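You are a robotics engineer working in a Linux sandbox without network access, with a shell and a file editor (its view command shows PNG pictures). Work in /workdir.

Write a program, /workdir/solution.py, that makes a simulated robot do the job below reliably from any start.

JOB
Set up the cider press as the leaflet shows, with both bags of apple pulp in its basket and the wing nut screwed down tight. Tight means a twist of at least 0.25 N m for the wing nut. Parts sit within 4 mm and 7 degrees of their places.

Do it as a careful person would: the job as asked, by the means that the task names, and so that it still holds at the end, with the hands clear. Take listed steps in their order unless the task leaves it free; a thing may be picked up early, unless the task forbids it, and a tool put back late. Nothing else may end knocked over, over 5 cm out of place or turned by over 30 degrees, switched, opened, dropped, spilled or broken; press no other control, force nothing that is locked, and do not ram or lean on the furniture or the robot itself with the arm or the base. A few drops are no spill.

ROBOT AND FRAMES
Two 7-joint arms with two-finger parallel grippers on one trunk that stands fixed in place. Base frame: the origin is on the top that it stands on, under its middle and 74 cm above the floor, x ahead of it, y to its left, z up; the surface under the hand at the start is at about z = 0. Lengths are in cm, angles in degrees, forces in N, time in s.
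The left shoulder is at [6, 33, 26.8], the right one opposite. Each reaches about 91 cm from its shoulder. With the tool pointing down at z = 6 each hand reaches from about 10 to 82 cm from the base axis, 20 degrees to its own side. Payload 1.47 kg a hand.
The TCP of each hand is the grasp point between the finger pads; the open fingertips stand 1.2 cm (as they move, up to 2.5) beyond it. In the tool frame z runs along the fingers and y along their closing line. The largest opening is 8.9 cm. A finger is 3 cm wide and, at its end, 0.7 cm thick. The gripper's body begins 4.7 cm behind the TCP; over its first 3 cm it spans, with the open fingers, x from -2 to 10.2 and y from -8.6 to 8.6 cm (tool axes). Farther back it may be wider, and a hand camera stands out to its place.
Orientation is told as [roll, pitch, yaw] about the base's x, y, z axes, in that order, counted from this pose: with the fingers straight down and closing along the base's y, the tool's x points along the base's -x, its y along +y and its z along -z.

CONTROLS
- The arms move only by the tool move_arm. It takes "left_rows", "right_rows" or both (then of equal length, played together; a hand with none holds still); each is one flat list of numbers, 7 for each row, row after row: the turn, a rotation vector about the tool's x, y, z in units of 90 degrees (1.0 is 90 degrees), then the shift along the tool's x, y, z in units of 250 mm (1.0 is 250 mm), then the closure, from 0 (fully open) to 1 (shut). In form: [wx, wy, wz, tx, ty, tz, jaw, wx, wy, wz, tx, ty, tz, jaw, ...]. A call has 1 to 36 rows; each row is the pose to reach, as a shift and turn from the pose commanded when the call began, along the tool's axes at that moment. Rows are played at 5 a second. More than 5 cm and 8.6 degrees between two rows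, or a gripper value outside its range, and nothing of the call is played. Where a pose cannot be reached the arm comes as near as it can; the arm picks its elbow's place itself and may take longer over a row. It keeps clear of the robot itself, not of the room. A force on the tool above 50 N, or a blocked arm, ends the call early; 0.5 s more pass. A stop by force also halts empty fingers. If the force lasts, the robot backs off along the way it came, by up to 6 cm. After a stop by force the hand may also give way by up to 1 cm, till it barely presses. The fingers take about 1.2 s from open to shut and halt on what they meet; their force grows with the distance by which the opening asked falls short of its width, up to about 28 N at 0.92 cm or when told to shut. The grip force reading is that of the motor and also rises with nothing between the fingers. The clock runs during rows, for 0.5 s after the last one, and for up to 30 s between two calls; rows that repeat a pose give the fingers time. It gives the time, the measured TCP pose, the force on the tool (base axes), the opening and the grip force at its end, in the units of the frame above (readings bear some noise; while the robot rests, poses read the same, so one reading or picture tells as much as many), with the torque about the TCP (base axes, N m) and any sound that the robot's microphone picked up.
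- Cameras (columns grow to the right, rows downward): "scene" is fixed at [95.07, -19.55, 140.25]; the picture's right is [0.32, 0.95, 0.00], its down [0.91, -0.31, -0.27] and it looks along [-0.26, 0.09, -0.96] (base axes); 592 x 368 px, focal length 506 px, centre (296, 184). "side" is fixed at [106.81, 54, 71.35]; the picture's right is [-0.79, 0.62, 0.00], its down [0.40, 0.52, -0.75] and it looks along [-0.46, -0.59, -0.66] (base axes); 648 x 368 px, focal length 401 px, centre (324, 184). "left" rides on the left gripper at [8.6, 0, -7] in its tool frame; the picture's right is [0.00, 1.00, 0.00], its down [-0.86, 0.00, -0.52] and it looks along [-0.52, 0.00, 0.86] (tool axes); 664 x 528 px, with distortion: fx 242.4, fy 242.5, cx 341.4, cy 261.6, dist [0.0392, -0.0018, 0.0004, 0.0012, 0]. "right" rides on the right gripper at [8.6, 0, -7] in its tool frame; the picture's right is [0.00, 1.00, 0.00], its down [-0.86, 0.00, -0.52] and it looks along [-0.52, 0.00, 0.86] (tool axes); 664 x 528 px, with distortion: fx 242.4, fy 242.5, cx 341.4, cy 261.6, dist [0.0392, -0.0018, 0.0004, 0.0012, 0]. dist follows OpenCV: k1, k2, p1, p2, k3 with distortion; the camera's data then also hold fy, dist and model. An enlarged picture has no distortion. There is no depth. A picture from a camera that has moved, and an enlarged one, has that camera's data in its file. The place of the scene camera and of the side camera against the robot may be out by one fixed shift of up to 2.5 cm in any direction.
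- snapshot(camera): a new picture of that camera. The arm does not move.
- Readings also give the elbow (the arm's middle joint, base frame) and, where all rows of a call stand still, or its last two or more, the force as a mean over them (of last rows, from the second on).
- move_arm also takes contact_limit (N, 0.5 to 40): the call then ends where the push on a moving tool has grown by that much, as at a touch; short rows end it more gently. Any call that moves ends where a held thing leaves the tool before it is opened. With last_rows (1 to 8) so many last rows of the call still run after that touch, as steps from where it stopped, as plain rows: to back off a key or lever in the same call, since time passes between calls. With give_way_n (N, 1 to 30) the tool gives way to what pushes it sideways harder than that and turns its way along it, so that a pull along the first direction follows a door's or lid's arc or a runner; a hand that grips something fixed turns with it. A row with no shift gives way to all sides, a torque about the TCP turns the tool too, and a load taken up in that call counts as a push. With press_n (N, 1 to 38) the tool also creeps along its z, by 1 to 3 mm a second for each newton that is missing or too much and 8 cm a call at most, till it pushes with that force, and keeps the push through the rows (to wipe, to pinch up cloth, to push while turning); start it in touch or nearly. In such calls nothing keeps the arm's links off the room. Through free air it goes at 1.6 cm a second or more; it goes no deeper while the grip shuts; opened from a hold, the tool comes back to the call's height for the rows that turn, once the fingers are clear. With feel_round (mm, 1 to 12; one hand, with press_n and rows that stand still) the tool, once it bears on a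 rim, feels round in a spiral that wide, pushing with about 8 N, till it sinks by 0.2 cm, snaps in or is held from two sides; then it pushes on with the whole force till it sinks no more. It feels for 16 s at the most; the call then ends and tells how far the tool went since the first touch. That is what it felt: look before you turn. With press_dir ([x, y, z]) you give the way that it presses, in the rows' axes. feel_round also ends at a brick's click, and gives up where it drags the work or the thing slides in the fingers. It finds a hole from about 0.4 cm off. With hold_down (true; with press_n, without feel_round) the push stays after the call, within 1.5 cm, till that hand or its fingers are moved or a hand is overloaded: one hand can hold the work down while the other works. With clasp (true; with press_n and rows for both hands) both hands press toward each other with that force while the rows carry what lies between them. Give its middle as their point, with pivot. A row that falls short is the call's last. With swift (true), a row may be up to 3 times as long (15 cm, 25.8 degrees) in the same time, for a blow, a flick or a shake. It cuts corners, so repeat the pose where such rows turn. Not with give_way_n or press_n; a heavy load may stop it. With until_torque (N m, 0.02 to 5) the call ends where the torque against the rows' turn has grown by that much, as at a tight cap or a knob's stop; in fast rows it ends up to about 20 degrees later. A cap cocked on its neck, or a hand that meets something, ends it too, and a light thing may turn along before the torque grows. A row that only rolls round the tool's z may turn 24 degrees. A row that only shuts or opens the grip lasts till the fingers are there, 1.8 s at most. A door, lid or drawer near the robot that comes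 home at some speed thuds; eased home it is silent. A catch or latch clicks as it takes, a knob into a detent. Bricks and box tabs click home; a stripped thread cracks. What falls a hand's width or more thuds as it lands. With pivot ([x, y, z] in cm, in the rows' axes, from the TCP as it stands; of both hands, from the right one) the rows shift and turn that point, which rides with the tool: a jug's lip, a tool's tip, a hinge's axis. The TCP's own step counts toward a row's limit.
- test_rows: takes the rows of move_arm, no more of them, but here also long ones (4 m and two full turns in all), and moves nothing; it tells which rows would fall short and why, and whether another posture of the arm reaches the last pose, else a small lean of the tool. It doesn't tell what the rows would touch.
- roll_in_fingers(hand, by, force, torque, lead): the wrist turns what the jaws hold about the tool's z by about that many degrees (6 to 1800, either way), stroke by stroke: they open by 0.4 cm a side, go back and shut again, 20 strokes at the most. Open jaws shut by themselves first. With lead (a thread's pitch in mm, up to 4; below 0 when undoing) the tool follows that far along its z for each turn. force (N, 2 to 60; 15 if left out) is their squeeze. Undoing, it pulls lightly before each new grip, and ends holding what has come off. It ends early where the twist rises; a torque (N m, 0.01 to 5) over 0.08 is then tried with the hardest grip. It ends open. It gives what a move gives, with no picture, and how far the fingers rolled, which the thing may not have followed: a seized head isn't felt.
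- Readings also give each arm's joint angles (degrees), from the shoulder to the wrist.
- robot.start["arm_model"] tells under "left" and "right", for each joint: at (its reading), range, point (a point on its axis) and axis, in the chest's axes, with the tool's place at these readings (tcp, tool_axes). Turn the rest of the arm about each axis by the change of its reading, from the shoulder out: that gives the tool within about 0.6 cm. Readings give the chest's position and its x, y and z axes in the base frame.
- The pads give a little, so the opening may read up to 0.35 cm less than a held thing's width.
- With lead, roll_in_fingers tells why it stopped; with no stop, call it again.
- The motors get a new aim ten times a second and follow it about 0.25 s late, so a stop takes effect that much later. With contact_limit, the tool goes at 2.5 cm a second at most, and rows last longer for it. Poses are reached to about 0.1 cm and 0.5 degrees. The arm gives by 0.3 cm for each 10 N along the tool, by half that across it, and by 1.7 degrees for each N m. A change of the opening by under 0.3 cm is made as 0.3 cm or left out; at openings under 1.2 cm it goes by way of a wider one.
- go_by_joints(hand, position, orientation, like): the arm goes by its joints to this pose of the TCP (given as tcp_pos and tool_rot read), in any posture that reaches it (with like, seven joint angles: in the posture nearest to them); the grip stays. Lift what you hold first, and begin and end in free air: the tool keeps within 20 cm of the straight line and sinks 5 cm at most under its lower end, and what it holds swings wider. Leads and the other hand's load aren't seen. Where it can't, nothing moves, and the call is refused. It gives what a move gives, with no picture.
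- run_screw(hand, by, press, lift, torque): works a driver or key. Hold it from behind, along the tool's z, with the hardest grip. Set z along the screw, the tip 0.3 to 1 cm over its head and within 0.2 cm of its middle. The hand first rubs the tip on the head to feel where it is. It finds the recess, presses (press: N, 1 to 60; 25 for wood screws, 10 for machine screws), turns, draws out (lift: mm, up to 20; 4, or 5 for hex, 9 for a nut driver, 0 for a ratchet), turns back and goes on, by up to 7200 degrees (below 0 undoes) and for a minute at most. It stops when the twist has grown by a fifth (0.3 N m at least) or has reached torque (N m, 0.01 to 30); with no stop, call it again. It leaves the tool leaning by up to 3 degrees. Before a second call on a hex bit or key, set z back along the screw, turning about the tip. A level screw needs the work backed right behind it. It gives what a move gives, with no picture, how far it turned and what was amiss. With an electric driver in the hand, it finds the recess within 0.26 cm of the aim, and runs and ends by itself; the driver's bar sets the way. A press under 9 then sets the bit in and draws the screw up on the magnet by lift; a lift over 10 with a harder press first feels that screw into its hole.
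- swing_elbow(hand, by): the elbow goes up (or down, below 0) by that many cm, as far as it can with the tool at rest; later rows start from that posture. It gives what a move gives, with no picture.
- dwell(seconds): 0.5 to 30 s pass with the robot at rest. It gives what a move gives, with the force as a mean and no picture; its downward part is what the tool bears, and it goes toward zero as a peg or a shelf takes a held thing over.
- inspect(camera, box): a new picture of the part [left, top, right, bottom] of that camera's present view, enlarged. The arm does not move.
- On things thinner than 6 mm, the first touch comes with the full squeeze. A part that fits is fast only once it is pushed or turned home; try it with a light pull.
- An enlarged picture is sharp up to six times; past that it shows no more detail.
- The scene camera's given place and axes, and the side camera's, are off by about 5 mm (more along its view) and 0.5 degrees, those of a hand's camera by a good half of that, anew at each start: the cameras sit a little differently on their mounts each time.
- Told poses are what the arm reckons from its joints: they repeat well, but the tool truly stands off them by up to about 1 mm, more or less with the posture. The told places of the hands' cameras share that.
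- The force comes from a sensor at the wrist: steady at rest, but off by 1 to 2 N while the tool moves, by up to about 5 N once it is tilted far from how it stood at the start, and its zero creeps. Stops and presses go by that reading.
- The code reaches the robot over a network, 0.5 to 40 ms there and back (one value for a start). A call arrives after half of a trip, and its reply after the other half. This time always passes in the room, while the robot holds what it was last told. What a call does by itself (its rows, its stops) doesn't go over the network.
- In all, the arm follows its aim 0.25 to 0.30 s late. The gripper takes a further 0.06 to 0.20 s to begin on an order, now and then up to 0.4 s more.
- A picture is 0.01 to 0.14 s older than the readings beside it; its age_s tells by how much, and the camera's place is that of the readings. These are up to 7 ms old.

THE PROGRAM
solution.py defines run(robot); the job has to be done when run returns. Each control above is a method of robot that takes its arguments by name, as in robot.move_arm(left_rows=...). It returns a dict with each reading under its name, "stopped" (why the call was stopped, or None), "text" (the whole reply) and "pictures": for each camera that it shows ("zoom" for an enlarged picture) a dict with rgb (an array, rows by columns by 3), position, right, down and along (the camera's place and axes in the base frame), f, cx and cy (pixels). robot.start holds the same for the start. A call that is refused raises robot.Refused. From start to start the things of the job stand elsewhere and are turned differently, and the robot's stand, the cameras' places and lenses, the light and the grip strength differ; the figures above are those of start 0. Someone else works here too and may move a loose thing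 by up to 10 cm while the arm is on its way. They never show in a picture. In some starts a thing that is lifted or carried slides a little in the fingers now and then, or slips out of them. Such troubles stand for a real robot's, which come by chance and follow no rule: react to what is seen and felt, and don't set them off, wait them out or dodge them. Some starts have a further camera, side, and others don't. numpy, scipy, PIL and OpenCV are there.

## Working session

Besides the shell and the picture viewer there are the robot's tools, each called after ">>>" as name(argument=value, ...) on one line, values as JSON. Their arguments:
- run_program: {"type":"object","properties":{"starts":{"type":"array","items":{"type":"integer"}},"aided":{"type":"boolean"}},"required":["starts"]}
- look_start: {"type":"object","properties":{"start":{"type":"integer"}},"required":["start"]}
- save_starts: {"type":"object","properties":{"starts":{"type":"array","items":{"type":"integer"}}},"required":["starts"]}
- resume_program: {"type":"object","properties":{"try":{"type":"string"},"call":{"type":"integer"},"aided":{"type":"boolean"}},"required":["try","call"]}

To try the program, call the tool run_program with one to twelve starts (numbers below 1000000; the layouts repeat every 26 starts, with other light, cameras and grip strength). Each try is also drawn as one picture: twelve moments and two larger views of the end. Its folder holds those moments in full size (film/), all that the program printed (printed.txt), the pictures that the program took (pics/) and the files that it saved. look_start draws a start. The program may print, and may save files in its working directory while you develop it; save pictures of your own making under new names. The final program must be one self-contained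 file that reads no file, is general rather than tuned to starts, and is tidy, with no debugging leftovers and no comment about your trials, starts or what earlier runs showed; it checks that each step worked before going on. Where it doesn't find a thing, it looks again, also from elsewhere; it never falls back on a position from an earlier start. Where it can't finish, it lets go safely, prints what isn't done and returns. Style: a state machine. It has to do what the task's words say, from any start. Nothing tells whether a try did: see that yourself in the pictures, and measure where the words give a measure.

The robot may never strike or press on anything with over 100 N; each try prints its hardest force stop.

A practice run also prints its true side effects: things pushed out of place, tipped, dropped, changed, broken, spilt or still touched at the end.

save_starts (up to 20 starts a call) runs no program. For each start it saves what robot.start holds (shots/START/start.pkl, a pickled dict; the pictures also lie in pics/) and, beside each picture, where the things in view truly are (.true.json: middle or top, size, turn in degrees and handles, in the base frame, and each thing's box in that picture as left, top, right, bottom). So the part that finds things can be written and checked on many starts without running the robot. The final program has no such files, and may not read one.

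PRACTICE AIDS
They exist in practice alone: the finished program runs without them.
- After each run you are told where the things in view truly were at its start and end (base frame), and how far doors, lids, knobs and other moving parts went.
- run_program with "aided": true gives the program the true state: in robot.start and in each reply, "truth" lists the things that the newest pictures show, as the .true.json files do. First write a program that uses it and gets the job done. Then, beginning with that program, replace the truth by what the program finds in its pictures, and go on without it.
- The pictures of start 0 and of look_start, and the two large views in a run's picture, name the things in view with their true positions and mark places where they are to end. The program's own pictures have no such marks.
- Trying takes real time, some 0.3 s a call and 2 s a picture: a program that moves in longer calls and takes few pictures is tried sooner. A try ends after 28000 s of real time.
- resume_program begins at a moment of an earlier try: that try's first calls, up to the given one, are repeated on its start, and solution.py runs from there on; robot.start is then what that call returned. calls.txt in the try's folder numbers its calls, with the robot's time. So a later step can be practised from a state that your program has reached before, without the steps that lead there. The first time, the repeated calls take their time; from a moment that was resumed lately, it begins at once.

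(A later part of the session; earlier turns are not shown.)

```bash
cd /workdir && cat build.sh && wc -l dev/p*.py dev/dbg.py dev/truth.py && cat dev/p1.py dev/p2.py
```

```text
#!/bin/bash
# build.sh dev|final [extra files]
cd /workdir/dev
if [ "$1" = final ]; then cat p1.py p2.py p3.py p4.py p5.py p6.py | grep -v '#dbg$' > ../solution.py
else shift; cat p1.py p2.py p3.py p4.py p5.py p6.py truth.py dbg.py "$@" > ../solution.py; fi
python -m py_compile ../solution.py && wc -l ../solution.py
   87 dev/p1.py
  245 dev/p2.py
  310 dev/p3.py
  333 dev/p4.py
   97 dev/p5.py
  393 dev/p6.py
   54 dev/dbg.py
   22 dev/truth.py
 1541 total
"""Set up the cider press as its leaflet shows, then screw the wing nut down.

Lengths are in cm and angles in degrees. A pose is a 4 x 4 matrix in the robot's base frame.
The press frame stands on the table under the spindle, with x toward the spout.
"""
import math
from collections import defaultdict
from dataclasses import dataclass
from functools import cached_property, lru_cache

import cv2
import numpy as np
from scipy.spatial import ConvexHull
from scipy.spatial.transform import Rotation

TRAY_FLOOR = 0.4
SPINDLE_TOP = 22.3
FULL_OPENING = 8.88
ANY_TURN = 24
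TABLE = [(x, y) for x in (22, 46, 70, 94) for y in (-60, -36, -12, 12, 36, 60)]
TOOL_AT_REST = np.diag([-1.0, 1.0, -1.0])


class Trouble(Exception):
    """A step did not go as planned."""


class OutOfReach(Trouble):
    """An arm cannot get to a place; it has not moved."""


# ---------------------------------------------------------------- poses

def wrap(angle):
    return (angle + 180) % 360 - 180


def frame(x=0.0, y=0.0, z=0.0, yaw=0.0):
    c, s = math.cos(math.radians(yaw)), math.sin(math.radians(yaw))
    return np.array([[c, -s, 0, x], [s, c, 0, y], [0, 0, 1, z], [0, 0, 0, 1.0]])


def tool_frame(position, heading, tilt=0.0):
    """Fingers down, camera toward `heading`; `tilt` turns about the closing line and lowers the camera."""
    c, s = math.cos(math.radians(tilt)), math.sin(math.radians(tilt))
    return frame(*position, heading) @ np.array([[c, 0, -s, 0], [0, -1, 0, 0], [-s, 0, -c, 0], [0, 0, 0, 1.0]])


def raised(pose, by):
    return frame(z=by) @ pose


def moved(pose, points):
    return points @ np.swapaxes(pose[..., :3, :3], -1, -2) + pose[..., None, :3, 3]


def yaw_of(pose):
    return math.degrees(math.atan2(pose[1, 0], pose[0, 0]))


def lean_of(pose):
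    return math.degrees(math.acos(min(1.0, pose[2, 2])))


def heading_of(tool):
    return math.degrees(math.atan2(tool[0, 1], -tool[1, 1]))


def tilt_of(tool):
    return math.degrees(math.atan2(-tool[2, 0], -tool[2, 2]))


def apart(a, b):
    """Distance and angle between two poses."""
    turn = Rotation.from_matrix(a[:3, :3].T @ b[:3, :3]).magnitude()
    return np.linalg.norm(a[:3, 3] - b[:3, 3]), math.degrees(turn)


def between(a, b, share):
    pose = np.eye(4)
    turn = Rotation.from_matrix(a[:3, :3].T @ b[:3, :3]).as_rotvec()
    pose[:3, :3] = a[:3, :3] @ Rotation.from_rotvec(turn * share).as_matrix()
    pose[:3, 3] = a[:3, 3] + (b[:3, 3] - a[:3, 3]) * share
    return pose


inverse = np.linalg.inv


# ---------------------------------------------------------------- shapes

def unit(vectors):
    return vectors / (np.linalg.norm(vectors, axis=-1, keepdims=True) + 1e-12)


def arc(radius, first=0.0, last=360.0, steps=None, x=0.0, y=0.0):
    steps = steps or max(3, math.ceil(abs(last - first) / min(12, 20 / radius)))
    angles = np.radians(np.linspace(first, last, steps + 1))
    return np.c_[x + radius * np.cos(angles), y + radius * np.sin(angles)]


def oblong(length, width, x=0.0, y=0.0, turn=0.0):
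    corners = np.array([[1, 1, 0], [-1, 1, 0], [-1, -1, 0], [1, -1, 0], [1, 1, 0]]) * [length / 2, width / 2, 0]
    return moved(frame(yaw=turn), corners + [x, y, 0])[:, :2]


def half_ring(inner, outer, chord, rounding=0.01):
    """Outline of the part of a ring that lies beyond x = chord, with rounded corners."""
    a, b = (math.degrees(math.acos((chord + rounding) / radius)) for radius in (outer - rounding, inner + rounding))
    half = np.concatenate([arc(outer, 0, a, 20)[:-1], arc(rounding, a, 180, 4, *arc(outer - rounding, a, a)[0]),
                           arc(rounding, 180, 180 + b, 3, *arc(inner + rounding, b, b)[0])[:-1], arc(inner, b, 0, 6)])
    return np.r_[half, half[-2::-1] * [1, -1]]


def level(outline, z):
    return np.c_[outline, np.full(len(outline), z)]


def slab(low, high):
    """Corners of a body between two rectangles, each given as x0, x1, y0, y1, z."""
    return np.array([[[[x, y, r[4]] for y in r[2:4]] for x in r[:2]] for r in (low, high)], float)


def planes_of(bodies):
    """The bounding planes of convex bodies, filled up to the same count for each."""
    planes = [np.unique(ConvexHull(body.reshape(-1, 3)).equations.round(4), axis=0) for body in bodies]
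    return np.array([np.resize(each, (max(map(len, planes)), 4)) for each in planes], np.float32)


class Shape:
    """A rigid thing: convex bodies that take up room, edges that a camera can see, and patches of known colour."""

    def __init__(self):
        self.bodies, self.patches = [], []
        self.symmetry = 1                   # how many turns about the upright leave it the same
        self.search_step = 0.5
        self.edges = np.zeros((0, 5, 3))    # middle, direction, the normals of its two faces, length

    @cached_property
    def planes(self):
        return planes_of(self.bodies)

    @cached_property
    def yaws(self):
        """The turns in which it is sought."""
        return np.arange(0, 360 / self.symmetry, 10) if self.symmetry < ANY_TURN else [0]

    @cached_property
    def corners(self):
        return np.concatenate(self.bodies)

    def lines(self, starts, ends, one_face, other_face):
        lengths = np.linalg.norm(ends - starts, axis=-1).ravel()
        counts = np.ceil(lengths / 0.4 + 1e-6).astype(int)
        starts, ends, one_face, other_face = (np.repeat(np.broadcast_to(a, starts.shape).reshape(-1, 3), counts, 0)
                                              for a in (starts, ends, one_face, other_face))
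        shares = np.concatenate([(np.arange(count) + 0.5) / count for count in counts])[:, None]
        sizes = np.repeat(lengths / counts, counts)[:, None] * np.ones(3)
        self.edges = np.r_[self.edges, np.stack([starts + shares * (ends - starts), unit(ends - starts), one_face, other_face, sizes], 1)]

    def surface(self, rings):
        """The edges of a surface through closed outlines, the outside lying to the right of their run from the first to the last."""
        grid = np.array(rings, float)
        up, round_ = np.diff(grid, axis=0), np.diff(grid, axis=1)
        normals = unit(np.cross(round_[:-1] + round_[1:], up[:, :-1] + up[:, 1:]))
        cap = np.broadcast_to([0, 0, 1.0], normals[:1].shape)
        self.lines(grid[:, :-1], grid[:, 1:], np.r_[-cap, normals], np.r_[normals, cap])
        self.lines(grid[:-1, :-1], grid[1:, :-1], np.roll(normals, 1, axis=1), normals)

    def turned(self, profile, x=0.0, y=0.0):
        """A surface of revolution through (radius, z) pairs, from its foot up."""
        steps = len(arc(max(radius for radius, _ in profile))) - 1
        self.surface([level(arc(radius, steps=steps, x=x, y=y), z) for radius, z in profile])

    def mark(self, outline, z):
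        """A line on a level face."""
        self.lines(level(outline[:-1], z), level(outline[1:], z), [0, 0, 1.0], [0, 0, -1.0])

    def body(self, outline, low, high):
        self.bodies.append(np.r_[level(outline, low), level(outline, high)])

    def box(self, outline, low, high):
        self.body(outline[:-1], low, high)
        self.surface([level(outline, low), level(outline, high)])

    def drum(self, radius, low, high, x=0.0, y=0.0):
        self.body(arc(radius, steps=14, x=x, y=y)[:-1], low, high)
        self.turned([(radius, low), (radius, high)], x, y)

    def wall(self, inner, outer, low, high, first=0, last=360, pieces=16):
        cuts = np.linspace(first, last, pieces + 1)
        for a, b in zip(cuts, cuts[1:]):
            self.body(np.r_[arc(outer, a, b, 2), arc(inner / math.cos(math.radians(b - a) / 2), a, b, 1)], low, high)

    def rod(self, start, end, radius, ball=0.0):
        """A round bar with a ball at its end."""
        start, end = np.array(start, float), np.array(end, float)
        length, pose = np.linalg.norm(end - start), frame(*start)
        pose[:3, :3] = Rotation.align_vectors([end - start], [[0, 0, 1]])[0].as_matrix()
        profile = [(radius, 0), (radius, length)] if not ball else [(radius, 0)] + [
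            (r, length + z) for r, z in arc(ball, -math.degrees(math.acos(radius / ball)), 85, 9)]
        self.surface([moved(pose, level(arc(r, steps=20), z)) for r, z in profile])
        self.bodies.append(moved(pose, np.r_[level(arc(radius, steps=6), 0), level(arc(radius, steps=6), length)]))
        if ball:
            self.bodies.append(end + np.concatenate([level(arc(r, steps=6), z) for r, z in arc(ball, -60, 60, 2)]))

    def paint(self, colour, outline, z):
        self.patches += [(colour, point) for point in level(np.array(outline, float), z)]


def build_shapes():
    shapes = defaultdict(Shape)

    pan, rim, spout = shapes["pan"], shapes["pan rim"], shapes["pan spout"]
    for shape in (pan, rim):
        shape.turned([(8.6, 4.0), (9.1, 5.9), (8.68, 5.9), (8.22, 4.5)])
        shape.body(arc(8.6, steps=16), 4.0, 4.5)
        shape.wall(8.6, 9.0, 4.5, 5.9)
        shape.turned([(0.7, 4.5), (0.7, 22.1), (0.6, SPINDLE_TOP)])
        shape.body(arc(0.7, steps=12), 4.5, 22.2)
        shape.paint("red", arc(8.0, steps=12), 4.5)
        shape.paint("red", arc(8.85, steps=12), 5.9)
    for shape in (pan, spout):
        for k in range(6):
            shape.surface([level(oblong(length, 1.0, 7.72 - length / 2, turn=30 + 60 * k), z) for length, z in ((0.54, 4.5), (0.36, 5.2))])
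        shape.mark(arc(0.38, 60, 300, 8, x=7.88), 4.5)
        shape.rod((8.6, 0, 4.3), (10.2, 0, 3.8), 0.45, 0.5)
    spout.paint("black", [(7.85, 0)], 4.5)
    spout.paint("brass", [(10, 0)], 4.3)

    drain = shapes["drain plate"]
    drain.turned([(5.85, 0), (5.7, 0.6)])
    drain.body(arc(5.7, steps=16), 0, 0.6)
    drain.drum(1.3, 0.6, 2.4)
    drain.mark(arc(0.77), 2.32)
    drain.paint("grey", np.r_[arc(3.7, steps=6), arc(4.65, steps=10)], 0.6)

    basket = shapes["basket half"]
    for k in range(-4, 5):
        basket.box(oblong(0.76, 1.7, 6.35, turn=20 * k), 0, 10)
    for z in (1.15, 2.25, 7.9, 9.1):
        basket.mark(arc(6.87, -84, 84), z)
    for side in (1, -1):
        basket.drum(0.75, 7.1, 9.05, 1.15, 7.98 * side)
        basket.mark(arc(0.45, x=1.15, y=7.98 * side), 9.05)
    basket.paint("oak", arc(6.35, -80, 80, 8), 10)
    basket.paint("black", [(1.15, 8), (1.15, -8)], 9.0)

    staple = shapes["staple"]
    staple.box(oblong(3.5, 0.75), 2.5, 4.15)
    for side in (1, -1):
        staple.drum(0.25, 0, 2.5, 1.15 * side)
    staple.paint("brass", [(-1, 0), (0, 0), (1, 0)], 4.2)
    shapes["staple holder"].box(oblong(4.4, 1.8), -0.2, 2.38)

    bag = shapes["bag"]
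    bag.surface([level(half_ring(1.6 + inset, 5.6 - inset, 0.32 + inset, 0.6 - inset), z)
                 for inset, z in ((0.35, 0.1), (0.05, 0.33), (0, 0.55), (0, 6.5), (0.1, 6.76), (0.35, 6.9))])
    bag.wall(1.7, 5.55, 0, 6.8, -78, 78, 5)
    for radius, z, span in ((3.61, 7.07, 66), (3.79, 7.07, 66), (5.65, 4.55, 78), (5.65, 2.35, 78)):
        bag.mark(arc(radius, -span, span), z)
    bag.paint("burlap", np.r_[arc(2.7, -60, 60, 3), arc(4.6, -70, 70, 5)], 7)

    moon = shapes["half-moon plate"]
    moon.surface([level(half_ring(1.0, 5.75, 0.15), z) for z in (0, 1.2)])
    moon.wall(1.0, 5.75, 0, 1.2, -82, 82, 5)
    moon.box(oblong(1.5, 7.2, 3.0), 1.2, 2.8)
    moon.paint("beech", [(3, y) for y in (-2.8, -1.4, 0, 1.4, 2.8)], 2.8)
    moon.paint("beech", [(1.1, 4.4), (1.1, 2.4), (1.1, -2.4), (1.1, -4.4), (4.8, 0)], 1.2)

    shapes["block"].box(oblong(9.2, 2.6), 0, 2.6)
    shapes["block"].paint("walnut", [(x, 0) for x in (-3.6, -1.8, 0, 1.8, 3.6)], 2.6)

    thrust = shapes["thrust plate"]
    thrust.drum(4.0, 0, 0.5)
    thrust.drum(1.5, 0.9, 2.0)
    thrust.mark(arc(0.8), 1.94)
    thrust.paint("black", arc(2.9, steps=10), 0.5)

    washer = shapes["washer"]
    washer.drum(1.7, 0, 0.4)
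    washer.mark(arc(0.84), 0.4)
    washer.paint("brass", arc(1.3, steps=8), 0.4)
    shapes["washer holder"].box(oblong(4.9, 2.15), -0.8, 0)

    nut = shapes["wing nut"]
    nut.drum(1.6, 0, 3.2)
    nut.mark(arc(0.85), 3.2)
    for side in (1, -1):
        nut.rod((1.6 * side, 0, 1.15), (4.6 * side, 0, 1.45), 0.42, 0.8)
    nut.paint("crimson", arc(1.25, steps=6), 3.2)
    nut.paint("crimson", [(4.65, 0), (-4.65, 0)], 1.6)

    leaflet = shapes["leaflet"]
    ridge = np.array([(9.65, 0.2), (-5.3, 26.4), (-9.65, 0.2)])
    cuts = np.r_[-9.65, np.linspace(-5.3, 9.65, 7)]
    for span in zip(cuts, cuts[1:]):
        leaflet.bodies.append(np.array([(x, y, z) for x in span for y in (-21, 21) for z in (0, np.interp(x, *ridge[::-1].T))]))
    board = np.array([(x, y, z) for (x, z), y in zip(ridge[[0, 0, 1, 1, 0]], (-21, 21, 21, -21, -21))])
    leaflet.lines(board[:-1], board[1:], [0, 0, 1.0], [0, 0, -1.0])
    leaflet.patches = [("paper", board[0] + up * (board[3] - board[0]) + [0.1, y, 0]) for up in np.linspace(0.03, 0.97, 5) for y in np.linspace(1, 41, 7)]
    leaflet.search_step, leaflet.yaws = 1.0, np.arange(-80, 81, 10)

    for name in ("staple", "washer"):
        part, holder, both = shapes[name], shapes[name + " holder"], shapes[name + " with holder"]
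        both.bodies, both.patches, both.edges = part.bodies + holder.bodies, part.patches, np.r_[part.edges, holder.edges]
        part.symmetry = holder.symmetry = both.symmetry = 2
        part.search_step = both.search_step = 0.35
    shapes["block"].symmetry = nut.symmetry = 2
    rim.symmetry = drain.symmetry = thrust.symmetry = washer.symmetry = ANY_TURN
    return dict(shapes)


SHAPES = build_shapes()


@dataclass(eq=False)
class Thing:
    name: str
    pose: np.ndarray
    seat: tuple = None
    holder: "Thing" = None

    @property
    def shape(self):
        return SHAPES[self.name]

    def bodies(self):
        return [moved(self.pose, body) for body in self.shape.bodies]

    def corners(self):
        return moved(self.pose, self.shape.corners)
```

```bash
cd /workdir && cat dev/p3.py
```

```text
# ---------------------------------------------------------------- the gripper and the room around it

def finger_reach(opening):
    """How far the fingertips stand beyond the TCP."""
    return math.sqrt(5.5 ** 2 - (opening / 2 - 0.89) ** 2) - 3.0


def gripper_bodies(opening):
    tip, half = finger_reach(opening), opening / 2
    knuckle = 5.3 + 0.39 * opening
    finger = [slab((-1.5, 1.5, half, half + 0.7, tip), (-1.5, 1.5, half, half + 0.7, tip - 4)),
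              slab((-0.8, 0.8, half, half + 1.45, tip - 1), (-0.8, 0.8, half, half + 1.45, tip - 4)),
              slab((-1.45, 1.45, half + 0.2, half + 1.6, tip - 4), (-1.45, 1.45, half, half + 3.2, tip - 6.2)),
              slab((-0.7, 0.7, half + 1, half + 3, tip - 5.7), (-0.7, 0.7, half + 1, knuckle, tip - 6.8)),
              slab((-0.7, 0.7, 4, knuckle, tip - 6.8), (-0.7, 0.7, 4, knuckle, tip - 9))]
    return finger + [body * [1, -1, 1] for body in finger] + [
        slab((-2, 2.8, -5.2, 5.2, -4.7), (-3.7, 3.8, -5.2, 5.2, -15)),
        slab((-3.8, 3.8, -5.5, 5.5, -15), (-4.5, 4.5, -5.5, 5.5, -24)),
        slab((-5.6, -3.2, -1.5, 1.5, -8.3), (-5.6, -3.2, -1.5, 1.5, -12)),
        slab((9.2, 9.9, -1.5, 1.5, -6.6), (7.4, 11.2, -1.5, 1.5, -8.2)),
        slab((7.5, 11.1, -1.5, 1.5, -8.2), (3.5, 5.5, -0.6, 0.6, -12.5))]


@lru_cache(maxsize=None)
def gripper_skin(opening):
    """Points all over the outside of the gripper, in the tool frame."""
    skin = []
    for corners in gripper_bodies(opening):
        shares = [np.linspace(0, 1, 2 + int(np.linalg.norm(np.diff(corners, axis=k), axis=3).max() / 1.1)) for k in range(3)]
        grid = np.stack(np.meshgrid(*shares), -1).reshape(-1, 3)
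        grid = grid[((grid == 0) | (grid == 1)).any(1)]
        weights = np.stack([1 - grid, grid], 2)
        skin.append(np.einsum("na,nb,nc,abcd->nd", weights[:, 0], weights[:, 1], weights[:, 2], corners))
    return np.concatenate(skin)


class Relief:
    """Height map of what stands on the table. The hand comes and goes vertically, so this tells what it meets."""
    CELL = 0.2
    CORNER = np.array([-25.0, -100.0])

    def __init__(self, bodies):
        self.heights = np.zeros((700, 1000), np.float32)
        self.grown = {}
        for body in sorted(bodies, key=lambda body: body[:, 2].max()):
            cells = np.round((body[:, :2] - self.CORNER) / self.CELL * 16).astype(np.int32)[:, ::-1]
            cv2.fillConvexPoly(self.heights, cv2.convexHull(cells.copy()), float(body[:, 2].max()), shift=4)

    def headroom(self, points, margin):
        """Least height of each set of points over anything within `margin` of them."""
        if margin not in self.grown:
            size = 2 * round(margin / self.CELL) + 1
            self.grown[margin] = cv2.dilate(self.heights, cv2.getStructuringElement(cv2.MORPH_ELLIPSE, (size, size)))
        cells = np.round((points[..., :2] - self.CORNER) / self.CELL).astype(int)
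        cells = np.clip(cells, 0, np.array(self.heights.shape) - 1)
        return (points[..., 2] - self.grown[margin][cells[..., 0], cells[..., 1]]).min(-1)

    def crowding(self, poses, opening):
        """A cost for each tool pose that grows as things come near the gripper; infinite where they touch."""
        skin = gripper_skin(round(opening, 1))
        fingers, rest = moved(poses, skin[skin[:, 2] > -1.6]), moved(poses, skin[skin[:, 2] <= -1.6])
        cost = np.zeros(len(poses))
        for margin, price in ((0.0, np.inf), (0.2, 6), (0.4, 3), (0.8, 1.5), (1.4, 0.7), (2.2, 0.3)):
            tight = (self.headroom(fingers, margin) < 0.05) | (self.headroom(rest, margin) < 0.2 + 0.6 * margin)
            cost[tight] += price
        return cost


# ---------------------------------------------------------------- the arms

def spin(axis, angle):
    """Rotation matrices about one unit axis, for an array of angles in radians."""
    k = np.array([[0, -axis[2], axis[1]], [axis[2], 0, -axis[0]], [-axis[1], axis[0], 0]])
    return np.eye(3) + np.sin(angle)[:, None, None] * k + (1 - np.cos(angle))[:, None, None] * (k @ k)


class Chain:
    """Kinematics of one arm, for many postures at once."""

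    def __init__(self, start, side):
        model, chest = start["arm_model"][side], np.array(start["chest axes"], float)
        self.at = np.array(model["at"], float)
        self.range = np.array(model["range"], float)
        self.points = np.array(model["point"]) @ chest + start["chest position"]
        self.axes = np.array(model["axis"]) @ chest
        self.axes /= np.linalg.norm(self.axes, axis=1, keepdims=True)
        self.tcp = np.array(model["tcp"]) @ chest + start["chest position"]
        self.tool = (np.array(model["tool_axes"]) @ chest).T
        self.shoulder = self.points[0]
        self.sense = np.sign(self.axes[0, 2])

    def forward(self, q):
        turn, shift = np.tile(np.eye(3), (len(q), 1, 1)), np.zeros((len(q), 3))
        points, axes = [], []
        for j in range(7):
            points.append(turn @ self.points[j] + shift)
            axes.append(turn @ self.axes[j])
            turn = turn @ spin(self.axes[j], np.radians(q[:, j] - self.at[j]))
            shift = points[-1] - turn @ self.points[j]
        return turn @ self.tcp + shift, turn @ self.tool, np.stack(points, 1), np.stack(axes, 1)

    def solve(self, poses):
        """Elbow-up joint angles for tool poses, with each one's remaining error in cm."""
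        pos, rot = poses[:, :3, 3], poses[:, :3, :3]
        out = pos - 24 * rot[:, :, 2] - self.shoulder
        bearing = np.degrees(np.arctan2(out[:, 1], out[:, 0]))
        facing = np.degrees(np.arctan2(rot[:, 1, 1], rot[:, 0, 1])) + 90
        q = np.tile([0.0, 10, 0, 110, 0, 70, 0], (len(pos), 1))
        q[:, 0], q[:, 6] = self.sense * bearing, -self.sense * wrap(facing - bearing)
        free = [0, 1, 3, 4, 5, 6]
        for _ in range(18):
            p, r, points, axes = self.forward(q)
            error = np.c_[pos - p, 10 * np.cross(r, rot, axis=1).sum(2)]
            jac = np.concatenate([np.cross(axes, p[:, None] - points), 20 * axes], 2)[:, free]
            step = np.linalg.solve(jac @ jac.transpose(0, 2, 1) + 2 * np.eye(6), jac @ error[..., None])[..., 0]
            q[:, free] += np.degrees(step * np.minimum(1, 0.5 / (np.abs(step).max(1, keepdims=True) + 1e-9)))
            q[:, 3] = np.maximum(q[:, 3], 22)
        q[:, 6] = wrap(q[:, 6])
        return q, np.linalg.norm(error, axis=1)


class Hand:
    """One arm: its latest readings, its moves and its camera."""

    def __init__(self, robot, side):
        self.robot, self.side = robot, side
        self.chain = Chain(robot.start, side)
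        self.read(robot.start)
        self.closure = 1 - min(1.0, self.opening / FULL_OPENING)
        self.lens = robot.start["pictures"][side]
        self.mount = inverse(self.pose) @ camera_pose(self.lens)
        self.mount_error = np.eye(4)
        self.outward = 1 if side == "left" else -1
        self.rest = self.polar(34, 8, 50)

    def polar(self, radius, bearing, z, tilt=0.0):
        """A tool pose about the shoulder, with the camera facing away; `bearing` counts toward the arm's own side."""
        bearing *= self.outward
        return tool_frame([*self.chain.shoulder[:2] + arc(radius, bearing, bearing)[0], z], bearing, tilt)

    def bearing(self, point):
        out = point - self.chain.shoulder
        return math.degrees(math.atan2(out[1], out[0]))

    def read(self, reply):
        self.pose = frame(*reply[self.side + "_tcp_pos"])
        self.pose[:3, :3] = Rotation.from_euler("xyz", reply[self.side + "_tool_rot"], degrees=True).as_matrix() @ TOOL_AT_REST
        self.force = np.array(reply[self.side + "_wrist_force"], float)
        self.opening = reply[self.side + "_gripper_width"]
        self.joints = np.array(reply[self.side + "_joint angles"], float)
        return reply

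    def play(self, poses, **guards):
        """Go through the poses in one call; tells why it was stopped, or None."""
        rows = []
        for step in inverse(self.pose) @ np.array(poses):
            rows += [*Rotation.from_matrix(step[:3, :3]).as_rotvec() / (math.pi / 2), *step[:3, 3] / 25, self.closure]
        return self.read(self.robot.move_arm(**{self.side + "_rows": [float(v) for v in rows]}, **guards))["stopped"]

    def set_opening(self, opening, rows=2):
        self.closure = 1 - opening / FULL_OPENING
        self.play([self.pose] * rows)

    def follow(self, waypoints, pace=4.0):
        """Travel along the waypoints, gathering speed and losing it gently; `pace` is in cm a row."""
        for _ in range(6):
            route = [self.pose] + list(waypoints)
            marks = np.cumsum([0] + [max(gap / pace, turn / 7.5, 1e-6) for gap, turn in map(apart, route, route[1:])])
            count = math.ceil(marks[-1]) + (2 if marks[-1] > 0.5 else 0)
            speeds = np.minimum(1, np.minimum(np.arange(1, count + 1), np.arange(count, 0, -1)) / 3)
            shares = np.interp(np.cumsum(speeds)[:36] / speeds.sum() * marks[-1], marks, np.arange(len(route)))
            legs = np.minimum(shares.astype(int), len(route) - 2)
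            poses = [between(route[k], route[k + 1], share - k) for k, share in zip(legs, shares)]
            stopped = self.play(poses)
            if stopped:
                raise Trouble(f"the {self.side} arm was stopped: {stopped}")
            gap, turn = apart(self.pose, poses[-1])
            if gap > 1.0 or turn > 4:
                raise Trouble(f"the {self.side} arm fell short by {gap:.1f} cm and {turn:.0f} degrees")
            if count <= 36:
                return
            waypoints = route[legs[-1] + 1:]

    def settle(self, goal, pace=3.0):
        """Go straight to a pose, and trim what is left of the way."""
        for _ in range(3):
            gap, turn = apart(self.pose, goal)
            if gap < 0.07 and turn < 0.5:
                break
            self.follow([goal], pace)

    def feel(self, goal, limit=5.0, pace=0.5):
        """Go straight to a pose slowly; True if something was touched on the way."""
        start = self.pose
        legs = math.ceil(apart(start, goal)[0] / 7 + 1e-6)
        for leg in range(1, legs + 1):
            end = between(start, goal, leg / legs)
            gap, turn = apart(self.pose, end)
            count = min(36, math.ceil(max(gap / pace, turn / 3) + 1e-6))
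            if self.play([between(self.pose, end, k / count) for k in range(1, count + 1)], contact_limit=limit):
                return True
        if apart(self.pose, goal)[0] > 0.6:
            raise Trouble(f"the {self.side} arm fell short")
        return False

    def posture(self, pose):
        """Joint angles with the elbow above the arm, and the shoulder not turned outward, where its housing sweeps the middle."""
        joints = self.chain.solve(pose[None])[0][0]
        return joints + max(0.0, -joints[0]) * np.array([1, 0, -1, 0, 0, 0, 0])

    def unfold(self, goal):
        """Go to a pose by the joints, which also tidies the arm's posture."""
        orientation = Rotation.from_matrix(goal[:3, :3] @ TOOL_AT_REST).as_euler("xyz", degrees=True)
        self.read(self.robot.go_by_joints(hand=self.side, position=goal[:3, 3].tolist(), orientation=orientation.tolist(),
                                          like=self.posture(goal).tolist()))

    def strain(self, poses, relief):
        """A cost for each tool pose that grows toward the arm's limits; infinite beyond them or where a link meets something."""
        joints, error = self.chain.solve(poses)
        room = np.minimum(joints - self.chain.range[:, 0], self.chain.range[:, 1] - joints).min(1)
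        points = self.chain.forward(joints)[2]
        links = np.concatenate([points[:, [a]] + np.linspace(first, 1, 7)[:, None] * (points[:, [b]] - points[:, [a]])
                                for a, b, first in ((1, 3, 0.45), (3, 4, 0), (4, 6, 0))], 1)
        cost = np.clip(22 - room, 0, None) / 8 + np.clip(60 - joints[:, 3], 0, None) / 12
        return np.where((error > 0.1) | (room < 4) | (relief.headroom(links, 6.0) < 6), np.inf, cost)

    def flight(self, start, goal, relief, outline):
        """Poses that rise from `start`, swing about the shoulder over everything, and end above `goal`.

        `outline` holds the points of the gripper and its load. Gives None where the arm cannot follow.
        """
        shoulder = self.chain.shoulder
        ends = []
        for pose in (start, goal):
            out, bearing = pose[:3, 3] - shoulder, self.bearing(pose[:3, 3])
            roll = -self.chain.sense * self.chain.solve(pose[None])[0][0, 6]
            ends.append([math.hypot(*out[:2]), bearing, roll + wrap(heading_of(pose) - bearing - roll), tilt_of(pose), pose[2, 3]])
        a, b = np.array(ends)
        count = 2 + int(max(np.linalg.norm(goal[:2, 3] - start[:2, 3]) / 1.5, np.abs(b - a)[2:4].max() / 7))
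        poses = np.array([tool_frame([*shoulder[:2] + arc(radius, bearing, bearing, 1)[0], z], bearing + roll, tilt)
                          for radius, bearing, roll, tilt, z in np.linspace(a, b, count)])
        least = poses[:, 2, 3] + np.maximum(0, 2.0 - relief.headroom(moved(poses, outline), 3.0))
        poses[:, 2, 3] = np.minimum(np.maximum.accumulate(least), np.maximum.accumulate(least[::-1])[::-1])
        poses[:, 2, 3] = [max(z - 1.2 * abs(k - n) for n, z in enumerate(poses[:, 2, 3])) for k in range(count)]
        return list(poses) if np.isfinite(self.strain(poses, relief)).all() else None

    def outline(self):
        return gripper_skin(round(max(self.opening, (1 - self.closure) * FULL_OPENING), 1))

    def fly(self, goal, relief, load=None):
        """Go over everything to a pose; `load` holds the points of what is carried, in the tool frame."""
        way = self.flight(self.pose, goal, relief, self.outline() if load is None else np.r_[self.outline(), load])
        if way is None:
            raise OutOfReach(f"the {self.side} arm finds no way")
        if load is None and abs(self.joints[0] - self.posture(self.pose)[0]) > 14:
            self.follow(way[:1])
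            self.unfold(self.pose)
        self.follow(way + [goal], 4.5 if load is None else 3.0)

    def park(self, relief):
        if apart(self.pose, self.rest)[0] < 1:
            return
        if self.flight(self.pose, self.rest, relief, self.outline()):
            self.fly(self.rest, relief)
        else:
            self.play([raised(self.pose, by) for by in np.arange(0, max(1, 38 - self.pose[2, 3]), 2)])
            self.unfold(self.rest)

    def aimed(self, point, turn, tilt, z, aside=0.0):
        """A tool pose at height z whose camera looks down on the point; `turn` counts from the arm's own direction."""
        heading = self.bearing(point) + turn
        pose = tool_frame([0, 0, z], heading, tilt)
        pose[:2, 3] = (frame(*point, heading) @ frame(5 + 0.35 * tilt, aside) - pose @ self.mount)[:2, 3]
        return pose

    def viewpoint(self, point, relief):
        """The easiest tool pose from which the camera looks down on the point."""
        poses = np.array([self.aimed(point, turn, tilt, z) for turn in range(-120, 121, 30) for tilt in (0, -15, -30) for z in (30, 24)])
        cost = self.strain(poses, relief) + relief.crowding(raised(poses, -2), FULL_OPENING)
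        cost += [apart(pose, self.pose)[1] / 180 + abs(tilt_of(pose)) / 40 + (30 - pose[2, 3]) / 8 for pose in poses]
        for k in np.argsort(cost)[:12]:
            if np.isfinite(cost[k]) and self.flight(self.pose, poses[k], relief, self.outline()):
                return poses[k]
        raise OutOfReach(f"the {self.side} arm cannot get over the place to look at")

    def slopes(self, points):
        local = moved(inverse(self.pose @ self.mount), points)
        return local[:, :2] / np.maximum(local[:, 2:], 1.0)

    def overlooks(self, points):
        """Whether the camera sees the points from well above, and not behind the fingers."""
        across, down = self.slopes(points).T
        steep = unit(points - (self.pose @ self.mount)[:3, 3])[:, 2] < -0.8
        return bool(np.all(steep & (np.abs(across) < 0.9) & (down > -0.9) & (down < 0.15)))

    def view(self, picture):
        return View(picture, self.mount_error, [(self.pose, planes_of(gripper_bodies(self.opening)[:-2]))])

    def look(self, points, margin):
        """An enlarged view of the points, with a margin in cm around them."""
        slopes = self.slopes(np.concatenate([points + margin * step for step in np.r_[np.eye(3), -np.eye(3)]]))
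        pixels = slopes * (1 + self.lens["dist"][0] * (slopes ** 2).sum(1, keepdims=True)) * self.lens["f"]
        size = np.array(self.lens["rgb"].shape[1::-1])
        pixels = np.clip(pixels + [self.lens["cx"], self.lens["cy"]], 0, size)
        half = max(1 / 5, *np.ptp(pixels, axis=0) / size) * size / 2
        middle = np.clip((pixels.min(0) + pixels.max(0)) / 2, half, size - half)
        box = np.r_[middle - half, middle + half].round().astype(int).tolist()
        return self.view(self.robot.inspect(camera=self.side, box=box)["pictures"]["zoom"])
```

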